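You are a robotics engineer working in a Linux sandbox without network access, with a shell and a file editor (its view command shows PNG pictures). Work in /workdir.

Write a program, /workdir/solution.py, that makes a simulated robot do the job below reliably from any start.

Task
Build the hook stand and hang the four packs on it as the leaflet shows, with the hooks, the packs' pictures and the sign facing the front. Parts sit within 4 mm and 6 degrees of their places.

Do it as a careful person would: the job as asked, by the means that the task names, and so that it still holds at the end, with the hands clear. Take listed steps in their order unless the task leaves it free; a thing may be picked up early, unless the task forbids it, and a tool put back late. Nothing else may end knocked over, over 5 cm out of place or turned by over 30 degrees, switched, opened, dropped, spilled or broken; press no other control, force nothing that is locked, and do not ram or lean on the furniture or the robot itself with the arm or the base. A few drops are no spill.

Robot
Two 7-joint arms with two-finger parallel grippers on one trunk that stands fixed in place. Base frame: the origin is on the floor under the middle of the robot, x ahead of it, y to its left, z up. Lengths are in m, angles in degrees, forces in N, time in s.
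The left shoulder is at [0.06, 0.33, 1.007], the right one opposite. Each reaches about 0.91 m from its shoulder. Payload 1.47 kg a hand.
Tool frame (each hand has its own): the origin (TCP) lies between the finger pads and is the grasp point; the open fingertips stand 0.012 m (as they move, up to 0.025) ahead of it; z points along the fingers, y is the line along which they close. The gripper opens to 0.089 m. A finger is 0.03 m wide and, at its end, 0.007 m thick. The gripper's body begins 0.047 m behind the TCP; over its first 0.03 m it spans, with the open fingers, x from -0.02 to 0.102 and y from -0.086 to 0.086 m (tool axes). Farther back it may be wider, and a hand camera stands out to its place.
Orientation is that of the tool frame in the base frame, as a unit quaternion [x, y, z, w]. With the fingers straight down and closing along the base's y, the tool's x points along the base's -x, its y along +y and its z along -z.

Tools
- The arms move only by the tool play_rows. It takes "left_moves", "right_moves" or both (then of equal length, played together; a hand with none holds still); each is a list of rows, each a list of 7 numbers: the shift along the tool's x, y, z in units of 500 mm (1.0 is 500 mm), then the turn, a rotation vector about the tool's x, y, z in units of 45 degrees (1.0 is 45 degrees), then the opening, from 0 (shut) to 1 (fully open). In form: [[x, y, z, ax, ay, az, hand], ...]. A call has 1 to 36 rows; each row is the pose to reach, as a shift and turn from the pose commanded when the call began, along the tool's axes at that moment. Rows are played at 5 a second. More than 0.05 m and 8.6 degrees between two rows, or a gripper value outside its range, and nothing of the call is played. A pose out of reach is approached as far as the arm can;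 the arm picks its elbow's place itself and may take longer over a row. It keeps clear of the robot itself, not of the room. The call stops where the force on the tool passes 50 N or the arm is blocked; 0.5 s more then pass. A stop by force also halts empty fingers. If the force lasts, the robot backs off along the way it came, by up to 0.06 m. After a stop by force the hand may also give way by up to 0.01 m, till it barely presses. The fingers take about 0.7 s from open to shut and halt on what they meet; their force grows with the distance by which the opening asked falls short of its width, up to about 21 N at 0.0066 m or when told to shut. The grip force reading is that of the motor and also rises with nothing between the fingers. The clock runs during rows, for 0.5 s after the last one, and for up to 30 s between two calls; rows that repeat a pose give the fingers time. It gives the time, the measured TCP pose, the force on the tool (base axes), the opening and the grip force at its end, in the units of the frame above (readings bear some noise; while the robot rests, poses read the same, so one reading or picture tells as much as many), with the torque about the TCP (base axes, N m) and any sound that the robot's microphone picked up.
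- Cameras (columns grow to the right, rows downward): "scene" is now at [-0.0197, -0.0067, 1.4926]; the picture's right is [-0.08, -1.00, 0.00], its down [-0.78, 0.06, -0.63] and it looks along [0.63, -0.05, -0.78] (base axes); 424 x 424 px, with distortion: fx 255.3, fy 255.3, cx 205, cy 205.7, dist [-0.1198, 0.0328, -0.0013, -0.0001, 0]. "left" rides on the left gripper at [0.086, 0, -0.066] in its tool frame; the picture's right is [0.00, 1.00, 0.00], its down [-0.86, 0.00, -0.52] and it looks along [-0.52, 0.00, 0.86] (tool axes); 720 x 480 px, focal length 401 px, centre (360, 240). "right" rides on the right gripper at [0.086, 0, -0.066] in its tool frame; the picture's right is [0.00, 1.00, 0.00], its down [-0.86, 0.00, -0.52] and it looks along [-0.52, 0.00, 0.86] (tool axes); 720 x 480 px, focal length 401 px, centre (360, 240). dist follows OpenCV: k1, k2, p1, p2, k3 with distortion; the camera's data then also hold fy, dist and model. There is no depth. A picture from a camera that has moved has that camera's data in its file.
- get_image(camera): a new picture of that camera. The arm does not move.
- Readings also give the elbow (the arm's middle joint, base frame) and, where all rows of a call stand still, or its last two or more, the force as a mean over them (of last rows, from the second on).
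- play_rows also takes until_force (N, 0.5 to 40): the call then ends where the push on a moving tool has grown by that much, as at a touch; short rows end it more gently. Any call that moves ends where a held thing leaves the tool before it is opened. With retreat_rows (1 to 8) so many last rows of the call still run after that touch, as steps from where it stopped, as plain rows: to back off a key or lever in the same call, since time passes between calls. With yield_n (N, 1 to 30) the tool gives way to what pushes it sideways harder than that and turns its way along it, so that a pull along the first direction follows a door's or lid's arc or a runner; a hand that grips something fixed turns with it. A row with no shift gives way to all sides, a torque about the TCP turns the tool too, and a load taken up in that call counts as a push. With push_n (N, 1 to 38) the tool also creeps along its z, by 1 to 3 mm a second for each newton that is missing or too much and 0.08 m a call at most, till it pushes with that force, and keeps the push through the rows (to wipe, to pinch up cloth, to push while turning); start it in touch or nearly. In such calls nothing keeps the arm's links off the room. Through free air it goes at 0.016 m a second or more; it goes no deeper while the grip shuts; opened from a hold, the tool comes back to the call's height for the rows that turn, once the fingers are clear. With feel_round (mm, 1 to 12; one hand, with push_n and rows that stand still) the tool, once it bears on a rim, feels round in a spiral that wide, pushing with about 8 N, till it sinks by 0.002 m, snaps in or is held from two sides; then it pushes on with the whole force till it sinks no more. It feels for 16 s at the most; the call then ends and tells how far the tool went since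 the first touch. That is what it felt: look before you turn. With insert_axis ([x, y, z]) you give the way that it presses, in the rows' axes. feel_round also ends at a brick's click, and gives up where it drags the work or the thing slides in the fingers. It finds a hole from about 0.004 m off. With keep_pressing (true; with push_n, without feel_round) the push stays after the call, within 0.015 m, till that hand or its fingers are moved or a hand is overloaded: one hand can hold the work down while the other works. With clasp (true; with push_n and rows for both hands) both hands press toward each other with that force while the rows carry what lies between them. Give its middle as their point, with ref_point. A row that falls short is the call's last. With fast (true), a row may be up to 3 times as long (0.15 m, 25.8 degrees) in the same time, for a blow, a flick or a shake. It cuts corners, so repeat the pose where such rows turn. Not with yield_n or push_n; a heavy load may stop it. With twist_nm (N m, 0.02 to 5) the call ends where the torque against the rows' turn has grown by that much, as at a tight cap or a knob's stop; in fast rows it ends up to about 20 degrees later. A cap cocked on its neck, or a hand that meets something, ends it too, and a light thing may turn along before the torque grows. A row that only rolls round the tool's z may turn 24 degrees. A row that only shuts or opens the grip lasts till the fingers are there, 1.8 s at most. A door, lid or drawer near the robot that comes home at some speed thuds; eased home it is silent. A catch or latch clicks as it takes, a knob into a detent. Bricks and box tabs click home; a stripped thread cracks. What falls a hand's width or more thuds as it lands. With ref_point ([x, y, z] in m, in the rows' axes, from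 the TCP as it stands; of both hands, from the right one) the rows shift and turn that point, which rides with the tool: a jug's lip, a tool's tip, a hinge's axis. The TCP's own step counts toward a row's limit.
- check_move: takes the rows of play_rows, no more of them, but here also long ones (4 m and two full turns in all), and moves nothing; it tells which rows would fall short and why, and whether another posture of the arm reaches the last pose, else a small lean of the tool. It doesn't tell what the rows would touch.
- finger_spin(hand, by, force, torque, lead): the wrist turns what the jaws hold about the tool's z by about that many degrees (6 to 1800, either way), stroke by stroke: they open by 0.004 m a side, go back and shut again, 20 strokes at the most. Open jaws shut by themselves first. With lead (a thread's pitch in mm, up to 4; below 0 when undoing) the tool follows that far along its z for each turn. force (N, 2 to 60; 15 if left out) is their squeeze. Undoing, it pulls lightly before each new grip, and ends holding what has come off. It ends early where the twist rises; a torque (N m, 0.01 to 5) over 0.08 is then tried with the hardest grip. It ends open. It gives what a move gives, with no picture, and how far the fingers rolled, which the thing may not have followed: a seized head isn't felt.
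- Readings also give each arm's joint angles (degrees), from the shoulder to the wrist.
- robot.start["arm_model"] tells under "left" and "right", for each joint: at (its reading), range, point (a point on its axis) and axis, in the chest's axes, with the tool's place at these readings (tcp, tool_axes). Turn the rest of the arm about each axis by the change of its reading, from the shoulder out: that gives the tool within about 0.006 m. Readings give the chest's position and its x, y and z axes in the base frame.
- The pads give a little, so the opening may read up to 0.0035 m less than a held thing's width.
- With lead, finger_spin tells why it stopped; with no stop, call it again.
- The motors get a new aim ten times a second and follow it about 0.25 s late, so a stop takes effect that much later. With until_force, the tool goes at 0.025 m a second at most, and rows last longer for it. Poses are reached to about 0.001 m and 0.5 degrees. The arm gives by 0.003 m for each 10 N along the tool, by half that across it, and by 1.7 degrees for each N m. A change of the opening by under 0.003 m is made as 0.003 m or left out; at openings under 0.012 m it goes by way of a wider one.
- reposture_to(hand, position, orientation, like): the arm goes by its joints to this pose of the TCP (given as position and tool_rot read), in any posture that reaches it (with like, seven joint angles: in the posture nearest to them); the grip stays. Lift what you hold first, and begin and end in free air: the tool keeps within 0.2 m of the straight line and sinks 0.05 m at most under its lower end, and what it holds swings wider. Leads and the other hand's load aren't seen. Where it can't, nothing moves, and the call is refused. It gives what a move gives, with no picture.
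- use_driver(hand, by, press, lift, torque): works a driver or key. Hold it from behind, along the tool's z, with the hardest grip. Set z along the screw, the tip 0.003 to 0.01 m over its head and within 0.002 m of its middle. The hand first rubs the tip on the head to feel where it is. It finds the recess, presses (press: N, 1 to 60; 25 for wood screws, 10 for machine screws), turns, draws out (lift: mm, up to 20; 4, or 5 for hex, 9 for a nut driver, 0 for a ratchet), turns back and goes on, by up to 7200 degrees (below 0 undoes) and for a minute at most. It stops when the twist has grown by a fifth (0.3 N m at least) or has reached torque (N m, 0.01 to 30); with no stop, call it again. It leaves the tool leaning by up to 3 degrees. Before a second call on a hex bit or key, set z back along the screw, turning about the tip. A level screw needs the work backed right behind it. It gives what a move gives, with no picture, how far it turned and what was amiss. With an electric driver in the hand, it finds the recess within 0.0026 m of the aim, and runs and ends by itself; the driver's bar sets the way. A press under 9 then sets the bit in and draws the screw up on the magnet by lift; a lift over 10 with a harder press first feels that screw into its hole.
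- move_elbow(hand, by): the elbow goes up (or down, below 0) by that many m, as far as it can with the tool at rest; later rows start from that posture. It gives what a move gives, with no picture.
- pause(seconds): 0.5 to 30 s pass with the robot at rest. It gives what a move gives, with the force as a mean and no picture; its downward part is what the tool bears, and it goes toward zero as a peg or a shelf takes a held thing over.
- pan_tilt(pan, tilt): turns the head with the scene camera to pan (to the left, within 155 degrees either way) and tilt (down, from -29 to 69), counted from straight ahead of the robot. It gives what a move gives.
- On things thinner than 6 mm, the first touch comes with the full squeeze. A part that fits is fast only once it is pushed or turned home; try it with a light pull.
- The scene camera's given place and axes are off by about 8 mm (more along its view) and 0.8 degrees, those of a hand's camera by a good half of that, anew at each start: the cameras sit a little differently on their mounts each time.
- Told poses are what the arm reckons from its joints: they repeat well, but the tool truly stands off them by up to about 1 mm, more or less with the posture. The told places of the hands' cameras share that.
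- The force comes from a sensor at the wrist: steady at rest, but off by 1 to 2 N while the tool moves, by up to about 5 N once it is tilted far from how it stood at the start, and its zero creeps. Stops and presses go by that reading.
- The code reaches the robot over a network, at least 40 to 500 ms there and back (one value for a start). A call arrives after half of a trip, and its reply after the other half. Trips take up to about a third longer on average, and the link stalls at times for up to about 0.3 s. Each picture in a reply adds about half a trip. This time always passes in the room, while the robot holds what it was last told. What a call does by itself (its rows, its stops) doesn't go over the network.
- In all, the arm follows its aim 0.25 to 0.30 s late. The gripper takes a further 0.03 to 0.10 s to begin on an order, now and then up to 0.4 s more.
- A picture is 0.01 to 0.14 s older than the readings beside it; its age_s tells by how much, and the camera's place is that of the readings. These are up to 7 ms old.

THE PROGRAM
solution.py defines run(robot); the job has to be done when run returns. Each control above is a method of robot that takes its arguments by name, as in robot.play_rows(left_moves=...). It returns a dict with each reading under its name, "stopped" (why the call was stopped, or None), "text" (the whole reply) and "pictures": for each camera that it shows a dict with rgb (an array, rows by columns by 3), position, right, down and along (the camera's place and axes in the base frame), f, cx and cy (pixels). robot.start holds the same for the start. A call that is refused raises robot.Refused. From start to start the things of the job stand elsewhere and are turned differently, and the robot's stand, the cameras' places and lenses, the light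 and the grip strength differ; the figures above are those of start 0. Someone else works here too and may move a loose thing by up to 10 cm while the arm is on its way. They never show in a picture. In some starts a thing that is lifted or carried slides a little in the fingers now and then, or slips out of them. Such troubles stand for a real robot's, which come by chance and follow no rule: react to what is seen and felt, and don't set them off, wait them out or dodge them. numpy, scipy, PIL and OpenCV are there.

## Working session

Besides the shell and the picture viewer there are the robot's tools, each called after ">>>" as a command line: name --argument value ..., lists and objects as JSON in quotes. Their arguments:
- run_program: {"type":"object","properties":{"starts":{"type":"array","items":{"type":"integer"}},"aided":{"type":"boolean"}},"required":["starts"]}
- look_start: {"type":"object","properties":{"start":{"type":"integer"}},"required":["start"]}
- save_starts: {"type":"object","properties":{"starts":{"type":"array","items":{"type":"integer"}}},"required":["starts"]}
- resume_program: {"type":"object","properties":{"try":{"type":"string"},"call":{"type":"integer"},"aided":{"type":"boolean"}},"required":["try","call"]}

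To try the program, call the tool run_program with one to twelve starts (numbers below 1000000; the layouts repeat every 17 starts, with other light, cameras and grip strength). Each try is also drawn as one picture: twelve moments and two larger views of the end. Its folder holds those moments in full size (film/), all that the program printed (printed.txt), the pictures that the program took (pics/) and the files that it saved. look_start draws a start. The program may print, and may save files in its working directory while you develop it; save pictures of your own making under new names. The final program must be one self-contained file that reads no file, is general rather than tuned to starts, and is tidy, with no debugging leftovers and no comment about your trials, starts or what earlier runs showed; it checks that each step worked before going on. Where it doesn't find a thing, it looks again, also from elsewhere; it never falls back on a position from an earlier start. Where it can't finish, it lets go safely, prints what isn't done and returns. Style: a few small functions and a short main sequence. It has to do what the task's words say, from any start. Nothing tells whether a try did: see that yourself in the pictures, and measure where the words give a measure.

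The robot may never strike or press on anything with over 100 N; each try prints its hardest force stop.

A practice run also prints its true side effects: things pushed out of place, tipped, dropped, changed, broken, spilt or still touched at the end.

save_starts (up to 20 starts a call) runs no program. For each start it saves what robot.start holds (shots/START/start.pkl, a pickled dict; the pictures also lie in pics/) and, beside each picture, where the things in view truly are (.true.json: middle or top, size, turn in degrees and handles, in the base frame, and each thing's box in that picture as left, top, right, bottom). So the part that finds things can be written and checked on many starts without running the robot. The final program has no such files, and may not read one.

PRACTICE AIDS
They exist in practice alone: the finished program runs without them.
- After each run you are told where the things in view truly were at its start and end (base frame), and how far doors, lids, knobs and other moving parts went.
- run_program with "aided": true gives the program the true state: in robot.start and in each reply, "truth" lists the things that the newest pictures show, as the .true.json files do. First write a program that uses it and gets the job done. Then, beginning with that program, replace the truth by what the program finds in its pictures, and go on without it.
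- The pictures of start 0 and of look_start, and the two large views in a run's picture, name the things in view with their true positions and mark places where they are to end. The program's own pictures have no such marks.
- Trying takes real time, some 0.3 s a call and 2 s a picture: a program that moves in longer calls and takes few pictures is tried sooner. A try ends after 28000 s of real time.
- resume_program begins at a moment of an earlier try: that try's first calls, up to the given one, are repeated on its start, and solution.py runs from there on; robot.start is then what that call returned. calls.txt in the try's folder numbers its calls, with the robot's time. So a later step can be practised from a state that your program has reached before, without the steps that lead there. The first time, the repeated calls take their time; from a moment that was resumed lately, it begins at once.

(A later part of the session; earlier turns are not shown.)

```bash
cd /workdir && wc -l src/*.py && cat src/6_skills.py
```

```text
  306 src/1_shapes.py
  298 src/2_vision.py
  151 src/3_arm.py
  212 src/4_bench.py
  202 src/5_survey.py
  249 src/6_skills.py
  198 src/7_stand.py
 1616 total


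# ---------------------------------------------------------------- taking and putting

class Seat:
    """Where a part goes. where() gives the pose in which to let go of it, from its supports as last seen.

    out: the way till it is free of them. raised: how much higher it travels along that way.
    press: how far to push it down beyond. engaged: how near it has to be before it is let go. All these in mm.
    sag: how it settles then. leeway: how shallow or slanted a grasp will do.
    """

    def __init__(self, where, out, supports=(), hover=25, raised=0, press=2, engaged=4, sag=np.eye(4), cost=0,
                 leeway=np.inf):
        self.where, self.supports, self.sag, self.cost, self.leeway = where, supports, sag, cost, leeway
        self.axis, self.raised, self.pressed = np.array(out) / norm(out), shift(z=raised * MM), shift(z=-press * MM)
        self.depth, self.hover, self.engaged = norm(out) * MM, (norm(out) + hover) * MM, engaged * MM

    def at(self, out):
        return self.raised @ self.where() @ shift(*self.axis * out)

    def admits(self, grasp):
        tool = self.at(0) @ grasp.tool
        return grasp.cost + 3 * lean(tool) < self.leeway and hand_fits([tool], grasp.width)

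    def holds(self, part, within):
        return not part.holder and np.less(part.misfit(self.where() @ self.sag), (within, 2000 * within)).all()


def on_table(where, cost=0):
    return Seat(lambda: where, (0, 0, 15), press=1.5, cost=cost)


def has_hold(arm, grasp):
    return -0.002 < arm.width - grasp.width < 0.003


def reach_for(bench, arm, part, grasp):
    """Shuts the fingers on the part, after a look at whether it is still there."""
    arm.grip(grasp.width + SPARE)
    bench.travel(arm, part.world @ grasp.entry @ shift(z=-STAND_OFF))
    if not refit(part, [arm.look(bench.parts)]):
        raise Trouble(f'the {part.name} is not where it was')
    if part.shape is HOOK and part.support:
        part.pose = part.pose @ inv(SAG)  # Gripped as it leans, it would bind on its rail.
    arm.slide(part.world @ grasp.entry @ shift(z=0.01 - STAND_OFF))
    if arm.slide(part.world @ grasp.entry, until_force=5):
        arm.grip(grasp.width - part.shape.squeeze)
    if not has_hold(arm, grasp):
        arm.grip(grasp.width + SPARE)
        arm.back_off()
        raise Trouble(f'the fingers did not get hold of the {part.name}')


def take(bench, arm, part, grasp):
    reach_for(bench, arm, part, grasp)
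    before, support, gripped = part.world, part.support, arm.aim
    lift, off = part.freed @ inv(before), inv(arm.tool) @ before @ grasp.entry
    part.pose = shift(off[0, 3], 0, off[2, 3]) @ turn('y', np.degrees(rotvec(off)[1])) @ inv(grasp.tool)
    part.holder, part.grasp, part.support = arm, grasp, None
    arm.slide(lift @ gripped, until_force=10)
    check_hold(part)
    if support and part.shape is HOOK and arm.weigh() > 1.3:
        arm.slide(gripped, until_force=6)
        let_go(arm, part)
        part.settle(before, support)
        raise Trouble(f'the {part.name} sticks on its rail')


def check_hold(part):
    if not has_hold(part.holder, part.grasp):
        raise Trouble(f'the {part.name} has slipped out of the fingers')


def confirm(bench, view):
    """Objects if the picture should show the stand plainly and does not, unless closer looks have just found it."""
    hits = [hit for part in bench.stand() for hit in edge_hits(part, view)]
    if not bench.just_located and len(hits) > 80 and np.mean(hits) < 0.4:
        raise Trouble('the stand is not where it was')


def side_view(bench, part, seat):
    """A picture of the held part and the stand by the other hand's camera, in a list; empty if there is none."""
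    arm, closing = bench.other(part.holder), part.holder.tool[:3, 1]
    view = None if arm.is_at(arm.rest) else arm.look(bench.parts)
    for distance in (0.34, 0.42, 0.5):
        view = view or bench.inspect(arm, apply(seat.at(seat.depth), part.shape.middle), distance,
                                     lambda sight: abs(sight @ closing) > 0.5)
    return [aligned(view, bench.stand())] if view else []


def watch(bench, part, seat, pushed=False):
    """Sees where the seat is and how the part sits in the fingers, where a push may also have shifted it."""
    own = [part.holder.look(bench.parts)]
    check_hold(part)
    for support in seat.supports:
        refit(support, own)
    side = side_view(bench, part, seat) if part.shape.is_long and seat.supports else []
    for view in own + side if seat.supports and not pushed else ():
        confirm(bench, view)
    return track(part, side + own * (part.shape is POST) or own, [DOWN] + [seat.where()[:3, :3] @ seat.axis] * pushed)


def let_go(arm, part):
    part.settle(part.world)
    arm.grip(arm.width + 0.011)
    arm.back_off()


def insert(bench, part, seat, twin):
    """Lines the part up by sight and eases it home; where it catches, it is drawn back and tried a little aside."""
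    def tool(where, aside=(0, 0)):
        return where @ shift(*aside) @ twin @ inv(part.pose)

    arm = part.holder
    for aside in 0.8 * MM * np.array([(0, 0), (0, 0), (0, 1), (0, -1), (1, 0), (-1, 0)]):
        for out in (0.004, 0.002):
            if not watch(bench, part, seat):
                raise Trouble(f'the {part.name} has slid too far in the fingers')
            arm.slide(tool(seat.at(seat.depth + out), aside), until_force=8)
        home = tool(seat.at(0), aside)
        play({arm: between(arm.aim, home, 0.003) + between(home, tool(seat.pressed @ seat.where(), aside), 0.003)},
             until_force=5)
        watch(bench, part, seat, pushed=True)
        if part.misfit(seat.where())[0] < seat.engaged:
            return
        arm.slide(tool(seat.at(seat.depth + 0.01)), until_force=10)
    raise Trouble(f'the {part.name} does not go home')


def carry(bench, part, plan):
    """Takes the part, unless it is held already, puts it on the plan's seat and sees where it came to rest."""
    _, arm, grasp, seat, twin = plan
    if not part.holder:
        for post in (post for post in bench.posts if post in seat.supports):
            refit(post, list(islice(bench.look_about(arm, apply(post.world, np.array([0, 0, 0.19])), 0.17), 2)))
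        take(bench, arm, part, grasp)
    bench.travel(arm, seat.at(seat.hover) @ twin @ inv(part.pose))
    if seat.supports:
        try:
            insert(bench, part, seat, twin)
        except Trouble:
            if has_hold(arm, grasp):
                arm.slide(seat.at(seat.hover) @ twin @ inv(part.pose), until_force=10)
            raise
    else:
        if not part.shape.is_long:
            watch(bench, part, seat)
        arm.slide(seat.pressed @ seat.where() @ twin @ inv(part.pose), step=0.003, until_force=4)
        check_hold(part)
    let_go(arm, part)
    part.settle(seat.where() @ seat.sag @ twin, bench.base if seat.supports else None)
    views = [arm.look(bench.parts)]
    if (part.shape is HOOK and not seat.supports) or not refit(part, views):
        locate(bench, part)
    elif part.shape is HOOK:
        check_perch(bench, part, views)


def free_places(bench, part, rest, keep_out):
    """Poses in which the part can rest clear of all else on the table, and how clear."""
    points = np.vstack([bench.skins(part, bench.leaflet), *keep_out])[:, :2]
    taken = cKDTree(np.unique(np.round(points / 0.008), axis=0) * 0.008)
    middle = bench.leaflet.pose[:2, 3] - apply(rest, part.shape.middle)[:2]
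    places = np.array([shift(*middle + spot) @ turn('z', yaw) @ rest for yaw in range(0, 360, 30)
                       for spot in product(np.arange(-0.58, -0.19, 0.025), np.arange(-0.64, 0.65, 0.04))])
    skin = part.shape.skin[::1 + len(part.shape.skin) // 100]
    skins = skin @ places[:, :3, :3].transpose(0, 2, 1) + places[:, None, :3, 3]
    clear = taken.query(skins[..., :2])[0].min(1) * bench.on_table(skins).all(1)
    return places[clear > 0.04], clear[clear > 0.04]


def onward_costs(bench, part, seat, grasps):
    """By rest, arm and grasp: the cost of getting the part to its seat, setting it down on the way where need be."""
    points, way = bench.skins(part), np.array([seat.at(seat.hover), seat.at(0)])
    held = np.array([[min((arm.strain(way[1] @ twin @ grasp.tool) for twin in part.shape.twins
                           if seat.admits(grasp) and can_work(arm, way @ twin @ grasp.tool, grasp.width - 0.004, points)),
                          default=np.inf) for grasp in grasps] for arm in bench.arms])
    usable = np.array([[grasp.cost + lean(rest @ grasp.tool) if hand_fits([rest @ grasp.tool], grasp.width) else np.inf
                        for grasp in grasps] for rest in part.shape.stops])
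    for _ in part.shape.rests:
        lying = (usable + held.min(0)).min(1, keepdims=True)
        held = np.minimum(held, 1 + (usable + lying).min(0))
    return usable[:, None] + held


def relay(bench, part, seat, keep_out=()):
    """A plan to set the part down on the table, so turned that it is easiest to take on to its seat."""
    grasps = [grasp for grasp in part.shape.grasps if grasp.is_square]
    best = np.inf, None
    for rest, onward in sorted(zip(part.shape.stops, onward_costs(bench, part, seat, grasps)), key=lambda pair: pair[1].min()):
        places, clear = free_places(bench, part, rest, keep_out)
        if 2 * onward.min() < best[0] and len(places):
            handiest = np.argwhere(onward < onward.min() + 1.5)
            costs = np.min([onward[a, g] + bench.arms[a].strain(places @ grasps[g].tool) for a, g in handiest], 0)
            costs += onward.min() + norm(places[:, :3, 3] - part.middle, axis=1) + 8 * np.maximum(0.09 - clear, 0)
            plan = bench.plan(part, [on_table(places[k], costs[k] - costs.min()) for k in np.argsort(costs)[:500]])
            if plan and plan.cost + costs.min() < best[0]:
                best = plan.cost + costs.min(), plan
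    if not best[1]:
        raise Trouble(f'no grasp takes the {part.name} toward its place')
    return best[1]


def recover(bench, part):
    """Takes stock after a trouble: the part may have been dropped, and it or the base may have been moved."""
    arm = part.holder
    if arm and not has_hold(arm, part.grasp):
        part.settle(part.world)
        arm.back_off()
    elif arm:
        bench.park(bench.other(arm))
        bench.park(arm)
    for thing in dict.fromkeys((part.support or bench.base, part)):
        if not thing.holder:
            locate(bench, thing)


def persist(bench, part, attempt):
    """Repeats attempt(count) till it tells of success."""
    troubled = False
    for count in range(12):
        try:
            if troubled:
                recover(bench, part)
            bench.just_located = troubled
            if attempt(count):
                return
            troubled = False
        except Trouble as trouble:
            print(f'Trying again: {trouble}.')
            troubled = True
    raise Trouble(f'the {part.name} could not be put in its place')


def place(bench, part, seat):
    """Gets the part to its seat; the more often it is seen there, the more of a misfit is put down to the cameras."""
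    limits = chain((3, 3.5, 4, 5), repeat(6))

    def attempt(count):
        if not part.holder and part.misfit(seat.at(0))[0] < 0.035:
            part.settle(part.world, bench.base)
            if seat.holds(part, next(limits) * MM):
                return True
        direct = not (part.holder and count % 3 == 2) and bench.plan(part, [seat])
        carry(bench, part, direct or relay(bench, part, seat))
        return False

    persist(bench, part, attempt)
```

```bash
cd /workdir && cat src/7_stand.py
```

```text
# ---------------------------------------------------------------- bringing the base within reach

def heading(direction):
    return turn('z', np.degrees(np.arctan2(direction[1], direction[0])))


def towed(start, x, goal):
    """The base's poses while its socket at x is drawn straight to the goal and its other end trails."""
    socket, tail = np.array([x, 0.03, 0]), np.array([-x, 0, 0])
    way = [start]
    for point in np.linspace(apply(start, socket), (*goal[:2], TABLE), 9)[1:]:
        way.append(shift(*point) @ heading(point - apply(way[-1], tail)) @ heading(socket - tail).T @ shift(*-socket))
    return way


def outer_reaches(bench):
    """For the stand's outer posts, hooks and packs: each arm's cost of fetching it, and the choice of tool poses."""
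    reaches = []
    for part, x, y, z, handover in ((bench.posts[0], 135, 30, 60, 3), (bench.hooks[0], 99, 30, 220, 3),
                                    (bench.packs[0], 99, -55, 90, 0.7)):
        fetches = [(arm, handover * (arm is not bench.nearer(part.middle))) for arm in bench.arms]
        tools = [grasp.tool for grasp in part.shape.grasps
                 if not grasp.cost and not (part.shape.hangs and grasp.tool[1, 2] < -0.1)]
        reaches += [(fetches, shift(side * x * MM, y * MM, z * MM) @ tools) for side in (1, -1)]
    return reaches


def remoteness(reaches, where):
    """How hard it is to build on the base there, or a little farther off."""
    return sum(min(cost + arm.strain(shift(x=0.02) @ where @ tools).min() for arm, cost in fetches) ** 2
               for fetches, tools in reaches)


def tow_grasp(bench, x, way, points):
    options = [(arm.strain(way[0] @ grasp.tool) + arm.strain(way[-1] @ grasp.tool), arm, grasp)
               for arm, grasp in product(bench.arms, BASE.grasps)
               if grasp.tool[0, 3] * x > 0 and grasp.tool[2, 2] < -0.6 and not grasp.cost]
    for _, arm, grasp in sorted(options, key=itemgetter(0))[:12]:
        if all(can_work(arm, way[::step] @ grasp.tool, grasp.width, points) for step in (2, -2)):
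            return arm, grasp
    return None


def tow_plans(start):
    """Ways to walk the base to other places by one socket after the other; each leg is a socket's x and a way."""
    for back, aside, yaw, x in product(np.arange(0, 0.26, 0.03), np.arange(-0.12, 0.13, 0.04),
                                       (0, 20, -20, 40, -40), (0.135, -0.135)):
        goal = shift(-back, aside) @ start @ turn('z', yaw)
        first, second = apply(goal, np.array([(x, 0.03, 0), (-x, 0.03, 0)]))
        halfway = (first + apply(start, np.array([x, 0.03, 0]))) / 2
        for targets in ([first], [first, second], [halfway, second, first]):
            legs = []
            for socket, target in zip((x, -x, x), targets):
                legs.append((socket, towed(legs[-1][1][-1] if legs else start, socket, target)))
            yield legs


def in_the_way(part, legs, margin):
    points = apply(part.pose, part.shape.skin[::5]) * (1, 1, 0) + (0, 0, TABLE)
    gaps = [box_distance(BASE.boxes[:1], apply(inv(where), points)).min() for _, way in legs for where in way[::2]]
    return min(gaps) < min(0.02, gaps[0] - 0.003) or gaps[-1] < margin


def plan_towing(bench):
    """The legs that bring the base within reach with least ado, and the things to be set aside for them."""
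    reaches = outer_reaches(bench)
    best = remoteness(reaches, bench.base.pose) - 0.3, [], []
    plans = [(remoteness(reaches, legs[-1][1][-1]) + sum(0.15 + apart(way[0], way[-1])[0] for _, way in legs), legs)
             for legs in (tow_plans(bench.base.pose) if best[0] > 0.2 else ())]
    for cost, legs in sorted(plans, key=itemgetter(0)):
        if cost >= best[0]:
            break
        if bench.on_table(apply(legs[-1][1][-1], BASE.skin)).all() and not in_the_way(bench.board, legs, 0.03):
            things = [part for part in (bench.sign, bench.bar, *bench.packs) if in_the_way(part, legs, 0.04)]
            points = bench.skins(bench.base, *things)
            if cost + 0.4 * len(things) < best[0] and all(tow_grasp(bench, *leg, points) for leg in legs):
                best = cost + 0.4 * len(things), legs, things
    return best[1:]


def tow(bench, x, goal):
    base = bench.base
    hold = tow_grasp(bench, x, towed(base.pose, x, goal), bench.skins(base))
    if not hold:
        raise Trouble('no hand gets at the socket')
    arm, grasp = hold
    reach_for(bench, arm, base, grasp)
    held = inv(base.pose) @ arm.aim
    way = towed(base.pose, x, goal) @ held
    play({arm: [tool for a, b in zip(way, way[1:]) for tool in between(a, b, 0.01)][:36]}, until_force=25)
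    reached = arm.tool @ inv(held)
    base.pose = shift(*reached[:2, 3], TABLE) @ heading(reached[:3, 0])
    let_go(arm, base)
    locate(bench, base)


def set_aside(bench, part, legs):
    swept = [apply(where, BASE.skin) for _, way in legs for where in way[::2]]

    def attempt(_):
        if part.holder or in_the_way(part, legs, 0.03):
            carry(bench, part, relay(bench, part, on_table(legs[-1][1][-1] @ shift(0, 0.03, 0.2)), swept))
        return not in_the_way(part, legs, 0.03)

    persist(bench, part, attempt)


def bring_base(bench):
    """Draws the base nearer if the arms could not build on it where it is."""
    def attempt(count):
        legs, things = plan_towing(bench)
        for part in things:
            set_aside(bench, part, legs)
        for x, way in legs:
            tow(bench, x, apply(way[-1], np.array([x, 0.03, 0])))
        return not legs or count > 2

    persist(bench, bench.base, attempt)


# ---------------------------------------------------------------- the job

# Posts and sleeves are drawn forward by their play (mm) as they sink, so that the packs' weight tips them less.
PLAY = 0.7


def in_socket(bench, x):
    return Seat(lambda: bench.base.pose @ shift(x, 0.03 - PLAY * MM, 0.008), (0, PLAY, 42), [bench.base], engaged=25)


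def on_pins(bench, height):
    def where():
        a, b = sorted((apply(post.pose, np.array([0, 0, 0.2])) for post in bench.posts), key=itemgetter(0))
        return bench.base.pose @ shift(*(a + b)[:2] / 2, height * MM) @ heading(b - a) @ shift(y=-PLAY * MM)
    return Seat(where, (0, PLAY, 210 - height), bench.posts, hover=35)


def on_bar(bench, x):
    def where():
        bar = max(bench.bar.pose @ BAR.twins, key=lambda bar: bar[0, 0])
        return bench.base.pose @ shift(*apply(bar, np.array([x, 0, 21]) * MM)) @ heading(bar[:3, 0])
    return Seat(where, (0, 0, 20), [bench.base, bench.bar], sag=SAG, leeway=1.45)


def on_hook(bench, hook):
    def where():
        x, _, z = apply(hook.pose, ROD.mean(0) * MM)
        return bench.base.pose @ shift(x, -0.007, z - 0.088)
    return Seat(where, (0, -33, 1.3), [bench.base, hook], raised=3.5, press=-1)


def build(bench, parts, seats):
    """One step of the leaflet: each part to its seat, the handiest first."""
    todo = dict(zip(parts, seats))
    while todo:
        plans = {part: bench.plan(part, [seat]) for part, seat in todo.items()}
        part = min(plans, key=lambda part: plans[part].cost if plans[part] else np.inf)
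        place(bench, part, todo.pop(part))
        bench.todo.remove(part)


def set_down(bench, part):
    """Lowers a held part onto a free place, however it sits in the fingers, and lets go."""
    arm = part.holder
    rest = max(part.shape.rests, key=lambda rest: rest[2, :3] @ part.world[2, :3])
    places, clear = free_places(bench, part, rest, ())
    tools = shift(z=0.06) @ places @ inv(part.pose)
    bench.travel(arm, tools[np.argmin(arm.strain(tools) - 20 * np.minimum(clear, 0.12))])
    arm.slide(shift(z=-0.08) @ arm.aim, step=0.003, until_force=4)
    let_go(arm, part)


def stand_clear(bench):
    """Sets down whatever is still held and takes the hands away."""
    steps = [partial(set_down, bench, part) for part in bench.parts if part.holder]
    for step in steps + [partial(bench.park, arm) for arm in bench.arms]:
        try:
            step()
        except Trouble as trouble:
            print(f'The hands may not be clear: {trouble}.')


def run(robot):
    bench = Bench(robot)
    try:
        survey(bench)
        packs = read_leaflet(bench)
        bring_base(bench)
        build(bench, bench.posts, [in_socket(bench, x) for x in (0.135, -0.135)])
        build(bench, [bench.bar], [on_pins(bench, 168)])
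        build(bench, bench.hooks, [on_bar(bench, x) for x in SEATS])
        build(bench, packs, [on_hook(bench, hook) for hook in bench.hooks])
        build(bench, [bench.sign], [on_pins(bench, 190)])
    except (Trouble, Lost, robot.Refused) as trouble:
        print(f'Stopped: {trouble}. Not done: {", ".join(part.name for part in bench.todo)}.')
    stand_clear(bench)
```

```bash
cd /workdir && cat src/1_shapes.py
```

```text
"""Builds the hook stand and hangs the four packs in the leaflet's order.

Every thing has a box model. Its pose is found by fitting the model's edges to the hand cameras'
pictures, and the same models keep the arms clear of the table, the shelf and the other things.
Poses are 4x4 matrices in metres; models are written in millimetres, with their front toward -y.
"""
from collections import namedtuple
from functools import cached_property, lru_cache, partial
from itertools import chain, islice, permutations, product, repeat
from operator import itemgetter

import cv2
import numpy as np
from numpy.linalg import inv, norm
from scipy.spatial import cKDTree
from scipy.spatial.transform import Rotation

MM = 0.001
TABLE = 0.74
OPEN = 0.0888
DOWN = np.array([0, 0, -1.0])
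# Ranges of hue, saturation and value, with the table taken as a grey of value 1.
COLOURS = dict(pale=(-35, 325, 0, 0.25, 0.3, 9), dark=(-35, 325, 0, 0.6, 0, 0.75), red=(-35, 14, 0.3, 1, 0.15, 9),
               wood=(16, 42, 0.28, 1, 0.2, 9), yellow=(35, 85, 0.3, 1, 0.2, 9), green=(100, 170, 0.28, 1, 0.15, 9),
               teal=(175, 225, 0.3, 1, 0.2, 9), purple=(235, 310, 0.28, 1, 0.15, 9), mirror=(-35, 325, 0, 1, 0, 9))
PACKS = ('red', 'yellow', 'green', 'purple')

# tool: the tool's pose in the part's frame. entry: the same before the jaws shut and set a loose part square.
Grasp = namedtuple('Grasp', 'tool entry width cost is_square')


class Trouble(Exception):
    """A step did not work, but may when it is tried again."""


class Lost(Exception):
    """A thing is nowhere to be seen."""


# ---------------------------------------------------------------- geometry

def pose(rotation=np.eye(3), place=(0, 0, 0)):
    result = np.eye(4)
    result[:3, :3], result[:3, 3] = rotation, place
    return result


def shift(x=0.0, y=0.0, z=0.0):
    return pose(place=(x, y, z))


def turn(axis, degrees):
    return pose(cv2.Rodrigues(np.radians(degrees) * np.eye(3)['xyz'.index(axis)])[0])


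def apply(frame, points):
    return points @ frame[:3, :3].T + frame[:3, 3]


def rotvec(rotation):
    return Rotation.from_matrix(rotation[:3, :3]).as_rotvec()


def apart(a, b):
    """The distance (m) and the angle (degrees) between two poses."""
    return norm(a[:3, 3] - b[:3, 3]), np.degrees(norm(rotvec(a[:3, :3].T @ b[:3, :3])))


def box_distance(boxes, points):
    """For each point, how far it is outside the nearest box (below 0 inside)."""
    low, high = boxes.T[..., None]
    along = np.ascontiguousarray(points.T)[:, None]
    return np.maximum(low - along, along - high).max(0).min(0)


def hidden(boxes, points, eye):
    """Which points the boxes hide from the eye."""
    length = norm(points - eye, axis=1)
    rays = np.ascontiguousarray((points - eye).T) / length + 1e-12
    a, b = (boxes.T - eye[:, None])[..., None] / rays[:, None]
    enter, leave = np.minimum(a, b).max(0), np.maximum(a, b).min(0)
    return (np.minimum(leave, length) - np.maximum(enter, 0) > 0.2 * MM).any(0)


# ---------------------------------------------------------------- models

def as_boxes(rows):
    return np.array(rows, float).reshape(-1, 3, 2) * MM


def tube(x, y, outer, inner, low, high):
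    return [(x - outer, x - inner, y - outer, y + outer, low, high),
            (x + inner, x + outer, y - outer, y + outer, low, high),
            (x - inner, x + inner, y - outer, y - inner, low, high),
            (x - inner, x + inner, y + inner, y + outer, low, high)]


def outline(*corners):
    return [(a, b, 0) for a, b in zip(corners, corners[1:] + corners[:1])]


def patch(colour, xs, ys, zs, normal=(0, 0, 0)):
    return [(*point, *normal, list(COLOURS).index(colour)) for point in product(xs, ys, zs)]


def line_samples(a, b, radius=0.0, count=None):
    """Rows of point, direction and (for the side of a round rod) signed radius."""
    count = count or int(np.clip(norm(b - a) / (2 * MM), 1, 30))
    points = np.linspace(a, b, count + 2)[1:-1]
    return np.c_[points, np.tile([*(b - a) / norm(b - a), radius], (count, 1))]


def box_edges(boxes, count):
    """Samples of the edges of a union of boxes, without its flat seams."""
    for box, axis, ends in product(boxes, range(3), product((0, 1), repeat=2)):
        across = [(axis + 1) % 3, (axis + 2) % 3]
        a, b = box[:, 0].copy(), box[:, 1].copy()
        a[across] = b[across] = box[across, ends]
        rows = line_samples(a, b, count=count)
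        filled = sum(box_distance(boxes, rows[:, :3] + np.array(side) @ np.eye(3)[across]) < 0
                     for side in product((-0.3 * MM, 0.3 * MM), repeat=2))
        yield rows[filled % 2 == 1]


def box_skin(box, spacing):
    axes = [np.linspace(low, high, int((high - low) / spacing) + 2) for low, high in box]
    points = np.stack(np.meshgrid(*axes), -1).reshape(-1, 3)
    return points[box_distance(box[None], points) > -1e-6]


def fingertip(width):
    """How far the fingertips stand ahead of the TCP; they swing on links of 55 mm."""
    return np.sqrt(0.055 ** 2 - (width / 2 - 0.009) ** 2) - 0.030


@lru_cache(maxsize=None)
def hand_boxes(width):
    """The fingers, the gripper's body and, last, the camera, in the tool frame."""
    inner, tip = width / 2 / MM, fingertip(width) / MM
    finger = [(-15, 15, inner, inner + 7, tip - 10, tip),
              (-15, 15, inner, inner + 12.5, tip - 40, tip - 10),
              (-15, 15, inner, inner + 25, tip - 52, tip - 40),
              (-15, 15, min(inner, 38), min(inner + 50, 87), -90, tip - 52)]
    mirrored = [(x0, x1, -y1, -y0, z0, z1) for x0, x1, y0, y1, z0, z1 in finger]
    return as_boxes([*finger, *mirrored, (-29, 29, -54, 54, -90, -47), (-38, 38, -54, 54, -190, -90),
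                     (-60, -33, -20, 20, -123, -80), (35, 85, -8, 8, -128, -85), (72, 112, -17, 17, -100, -61)])


def grasps_round(skin, point, axis, width, past, cost=0):
    """Grasps that close along the axis at the point, from all directions in which the hand clears the skin."""
    closing = {'x': turn('z', 90), 'y': np.eye(4), 'z': turn('x', 90), 'across rod': turn('x', 84.7)}[axis]
    back = shift(z=past * MM - fingertip(width * MM))
    for angle, flip in product(range(0, 360, 10), (0, 180)):
        tool = shift(*np.array(point) * MM) @ closing @ turn('y', angle) @ turn('z', flip)
        local = apply(inv(tool @ back), skin)
        pinched = local[(abs(local[:, 0]) < 0.012) & (abs(local[:, 1]) > (width / 2 - 1) * MM)]
        bite = fingertip(width * MM) - pinched[:, 2].min(initial=1)
        if bite > 0.005 and box_distance(hand_boxes(width * MM), local).min() > -0.5 * MM:
            for skew in (0, 8, -8, 16, -16):
                yield Grasp(tool @ back, tool @ turn('x', skew) @ back, width * MM,
                            cost + 0.1 * abs(skew) + 150 * max(0.012 - bite, 0), not skew)


class Shape:
    """boxes: its body. bulk: more of it, with no edges to fit. lines: printed or round edges.

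    spots: points of known colour, each seen from the side of its normal; the first leads searches.
    grips: (point between the pads, closing axis, width, how far the fingertips pass that point, cost).
    rests: the ways in which it can lie on the table, as turns about y and then x, the proper one first.
    tips: such turns from which it tips into a handier rest when it is let go just above the table.
    twins: how many turns about its z leave it the same. squeeze: how far under its width the jaws are sent.
    """

    def __init__(self, boxes=(), bulk=(), lines=(), spots=(), grips=(), rests=((0, 0),), tips=(), twins=1,
                 spacing=5, per_edge=None, squeeze=OPEN, hangs=False):
        self.squeeze, self.hangs = squeeze, hangs
        self.boxes = as_boxes([*boxes, *bulk])
        self.opaque = as_boxes(boxes)
        drawn = [line_samples(np.array(a) * MM, np.array(b) * MM, r * MM) for a, b, r in lines]
        self.edges = np.vstack([*box_edges(self.opaque, per_edge), *drawn])
        self.spots = np.array(spots, float).reshape(-1, 7) * ([MM] * 3 + [1] * 4)
        self.skin = np.vstack([box_skin(box, spacing * MM) for box in self.boxes] or [self.edges[:, :3]])
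        self.middle = (self.skin.min(0) + self.skin.max(0)) / 2
        self.size = norm(np.ptp(self.skin, axis=0))
        self.is_long = self.size > 0.15
        self.rests = [self.resting(*turns) for turns in rests]
        self.stops = self.rests + [shift(z=0.008) @ self.resting(*turns) for turns in tips]
        self.grasps = [grasp for grip in grips for grasp in grasps_round(self.skin, *grip)]
        self.twins = [turn('z', 360 * k / twins) for k in range(twins)]

    def resting(self, y, x):
        turned = turn('x', x) @ turn('y', y)
        return shift(z=TABLE - apply(turned, self.skin)[:, 2].min()) @ turned


def low_grips(point, axis, width):
    """Grips for a thing that has fallen over, where the table keeps slanted fingers from going far."""
    return [(point, axis, width, past, 1.5 - past / 10) for past in (8, 3, -2, -7)]


def pack_shape(colour):
    hole = [line for y in (-0.7, 0.7) for line in outline(
        *((5 * np.cos(a), y, 85 + 5 * np.sin(a)) for a in np.radians(range(-20, 201, 10))))[:-1]]
    return Shape([(-19.8, 19.8, -12, 12, 0, 70), (-19.8, 19.8, -0.7, 0.7, 70, 97)], lines=hole,
                 spots=patch(colour, [0, -13, 13], [0], [73]) + patch(colour, [-13, 13], [0], [88])
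                 + patch(colour, [-20], [0], [15, 45], (-1, 0, 0))
                 + patch(colour, [20], [0], [15, 45], (1, 0, 0))
                 + patch(colour, [-15, 15], [-12], [5, 21, 50], (0, -1, 0))
                 + patch('pale', [-13, 13], [12], [28, 45, 62], (0, 1, 0)),
                 grips=[((0, 0, 72), 'x', 40, 14), *low_grips((0, 0, 55), 'x', 40), *low_grips((0, 0, 55), 'y', 24),
                        ((0, 0, 72), 'y', 24, 14, 2), ((0, 0, 10), 'x', 40, 2, 2), ((0, 0, 10), 'y', 24, 2, 2)],
                 rests=[(0, 0), (0, 90), (0, -90), (90, 0), (-90, 0)], squeeze=0.003, hangs=True)


def on_leaflet(right, up):
    """A point of the leaning sheet, from its middle."""
    return right, 0.47 * up - 20, 274 + 0.883 * up


def leaflet_frame(left, right, low, high):
    return outline(*(on_leaflet(*at) for at in ((left, low), (right, low), (right, high), (left, high))))


SEATS = (-99, -33, 33, 99)
RIBS = (21, -21, 45, -45, 87, -87, 111, -111)
ROD = np.array([(0, -7.5, -17.2), (0, -68, -11.6)])
BASE = Shape([(-155, 155, -64.8, 64.8, 0, 7.4), (-60, 60, -64.8, -61, 7.4, 12.5),
              *tube(-135, 30, 12.2, 9.5, 7.4, 50), *tube(135, 30, 12.2, 9.5, 7.4, 50)],
             lines=outline((-60, -55, 7.6), (60, -55, 7.6), (60, -27, 7.6), (-60, -27, 7.6)),
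             spots=patch('yellow', [0, -30, 30, -55, 55], [-31], [8])
             + patch('teal', [-140, -85, 85, 140], [-50, 0, 50], [8]) + patch('teal', [-40, 0, 40], [35], [8]),
             grips=[((x, 30, 40), axis, 25, 12) for x in (135, -135) for axis in 'xy'])
BOARD = Shape([(-100, 100, -100, 100, 0, 11.7), (-95, 95, -19, -11, 11.7, 50),
               *tube(-45, 60, 17, 9.8, 11.7, 37), *tube(45, 60, 17, 9.8, 11.7, 37)],
              spots=patch('wood', [0, -48, 48, -92, 92], [-88, -50, 20], [12]) + patch('wood', [-85, 0, 85], [88], [12]))
POST = Shape([(-7.8, 7.8, -7.8, 7.8, 0, 159.5), (-4.8, 4.8, -4.8, 4.8, 159.5, 202)],
             spots=patch('mirror', [0], [0], [160]), twins=4, per_edge=12,
             grips=[grip for axis in 'xy' for grip in (((0, 0, 186), axis, 10, 18), *low_grips((0, 0, 135), axis, 15.6))],
             rests=[(0, 0), (0, 90)])
BAR = Shape([(-125.5, 125.5, -4, 4, 1, 21), *tube(-135, 0, 9.5, 5.4, 0, 22), *tube(135, 0, 9.5, 5.4, 0, 22),
             *((x - 1.5, x + 1.5, -4, 4, 21, 25.4) for x in RIBS)],
            spots=patch('yellow', RIBS, [0], [23.5]) + patch('dark', [-135, -99, -66, 0, 66, 99, 135], [0], [16]),
            grips=[*(((x, 0, 13), 'y', 8, 8, abs(x) / 150) for x in (0, 66, -66, 105, -105)),
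                   *(((x, 0, 11), 'z', 20, 7, 1 + abs(x) / 150) for x in (0, 66, -66))],
            rests=[(0, 0), (0, 90)], twins=2)
SIGN = Shape([(-125.4, 125.4, -2, 2, 8.3, 58), *tube(-135, 0, 9.6, 5.4, 0, 28), *tube(135, 0, 9.6, 5.4, 0, 28)],
             spots=patch('yellow', [135, -135], [7.5, -7.5], [26])
             + patch('yellow', [-118, -50, 0, 50, 118], [-1.7], [52], (0, -1, 0))
             + patch('pale', [-100, -50, 0, 50, 100], [1.7], [30], (0, 1, 0)),
             grips=[((x, 0, 42), 'y', 4, 18, abs(x) / 150) for x in (0, 55, -55, 100, -100)],
             rests=[(0, 0), (0, 90), (0, -90), (0, 104), (0, -104)])
HOOK = Shape([(-9, 9, -7.3, 7.3, 0, 2.8), (-9, 9, -7.3, -4.5, -20, 0), (-9, 9, 4.5, 7.3, -20, 0)],
             bulk=[(-2, 2, y - 5, y + 5, z - 2, z + 2) for _, y, z in np.linspace(*ROD, 13)[1::2]],
             lines=[(*ROD, 2), (*ROD, -2)], spots=patch('mirror', [0], [0], [-5]),
             grips=[((0, 0, -4), 'y', 15, 7), *(((x, 0, z), 'y', 15, 0, 0.7) for x in (-6.5, 0, 6.5) for z in (-4, -10)),
                    *(((0, y, z), 'x', 18, 0, 0.7) for y in (-8, -2, 4) for z in (-4, -9, -14)),
                    *(((x, 0, -8.6), 'z', 22.8, 0, 1.2) for x in (-5, 0, 5)),
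                    *(((0, -48, -13.5), axis, 4.3, past, 2) for axis in ('x', 'across rod') for past in (4, 0, -4, -8))],
             rests=[(0, 6), (90, 6), (-90, 6), (180, 11), (0, -90)],
             tips=[(30, 6), (-30, 6), (130, 0), (-130, 0), (0, -55)])
# How a hook leans within its play on a rail, and how it is cocked if one end lands on a rib.
SAG = turn('x', 2.5)
PERCHES = [shift(x * MM, 0, 2.6 * MM) @ turn('y', -x - 12 * np.sign(x)) for x in range(-10, 11, 2) if x]
LEAFLET = Shape(bulk=[(-320, 320, -130, 110, 115, 145), (-900, 900, 95, 110, 0, 700),
                      *((-215, 215, -105 + 18 * k, -65 + 18 * k, 140 + 33 * k, 175 + 33 * k) for k in range(8))],
                lines=leaflet_frame(-210, 210, -148.5, 148.5) + leaflet_frame(106, 199, -104, -65)
                + leaflet_frame(0, 102, -141, 119),
                spots=[row for at in product((152, 115, 190), (-98, -69)) for row in patch('dark', *zip(on_leaflet(*at)))]
                + [row for at in product((115, 190), (-122, -47)) for row in patch('pale', *zip(on_leaflet(*at)))],
                spacing=18)
PADS = Shape(lines=[line for y in (-44.4, 44.4)
                    for line in (((-11, y, 10), (11, y, 10), 0), ((-14, y, 7), (-14, y, -14), 0))])


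class Part:
    """A thing of the job. Its pose is in the frame of the hand that holds it, of its support or of the robot."""

    def __init__(self, name, shape, where=None, holder=None):
        self.name, self.shape, self.pose, self.holder = name, shape, where, holder
        self.support = self.grasp = None

    @property
    def frame(self):
        return self.holder.tool if self.holder else self.support.pose if self.support else np.eye(4)

    @property
    def world(self):
        return self.frame @ self.pose

    @property
    def middle(self):
        return apply(self.world, self.shape.middle)

    @property
    def freed(self):
        """Its pose once it is taken off what bears it."""
        return self.world @ shift(0, -0.06, 0.006) if self.support and self.shape.hangs else shift(z=0.05) @ self.world

    def settle(self, where, support=None):
        self.holder, self.support = None, support
        self.pose = inv(self.frame) @ where

    def misfit(self, where):
        """How far its middle is from where it would be at that pose (m), and how far it is turned (degrees)."""
        return (norm(self.middle - apply(where, self.shape.middle)),
                min(apart(self.world, where @ twin)[1] for twin in self.shape.twins))
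```

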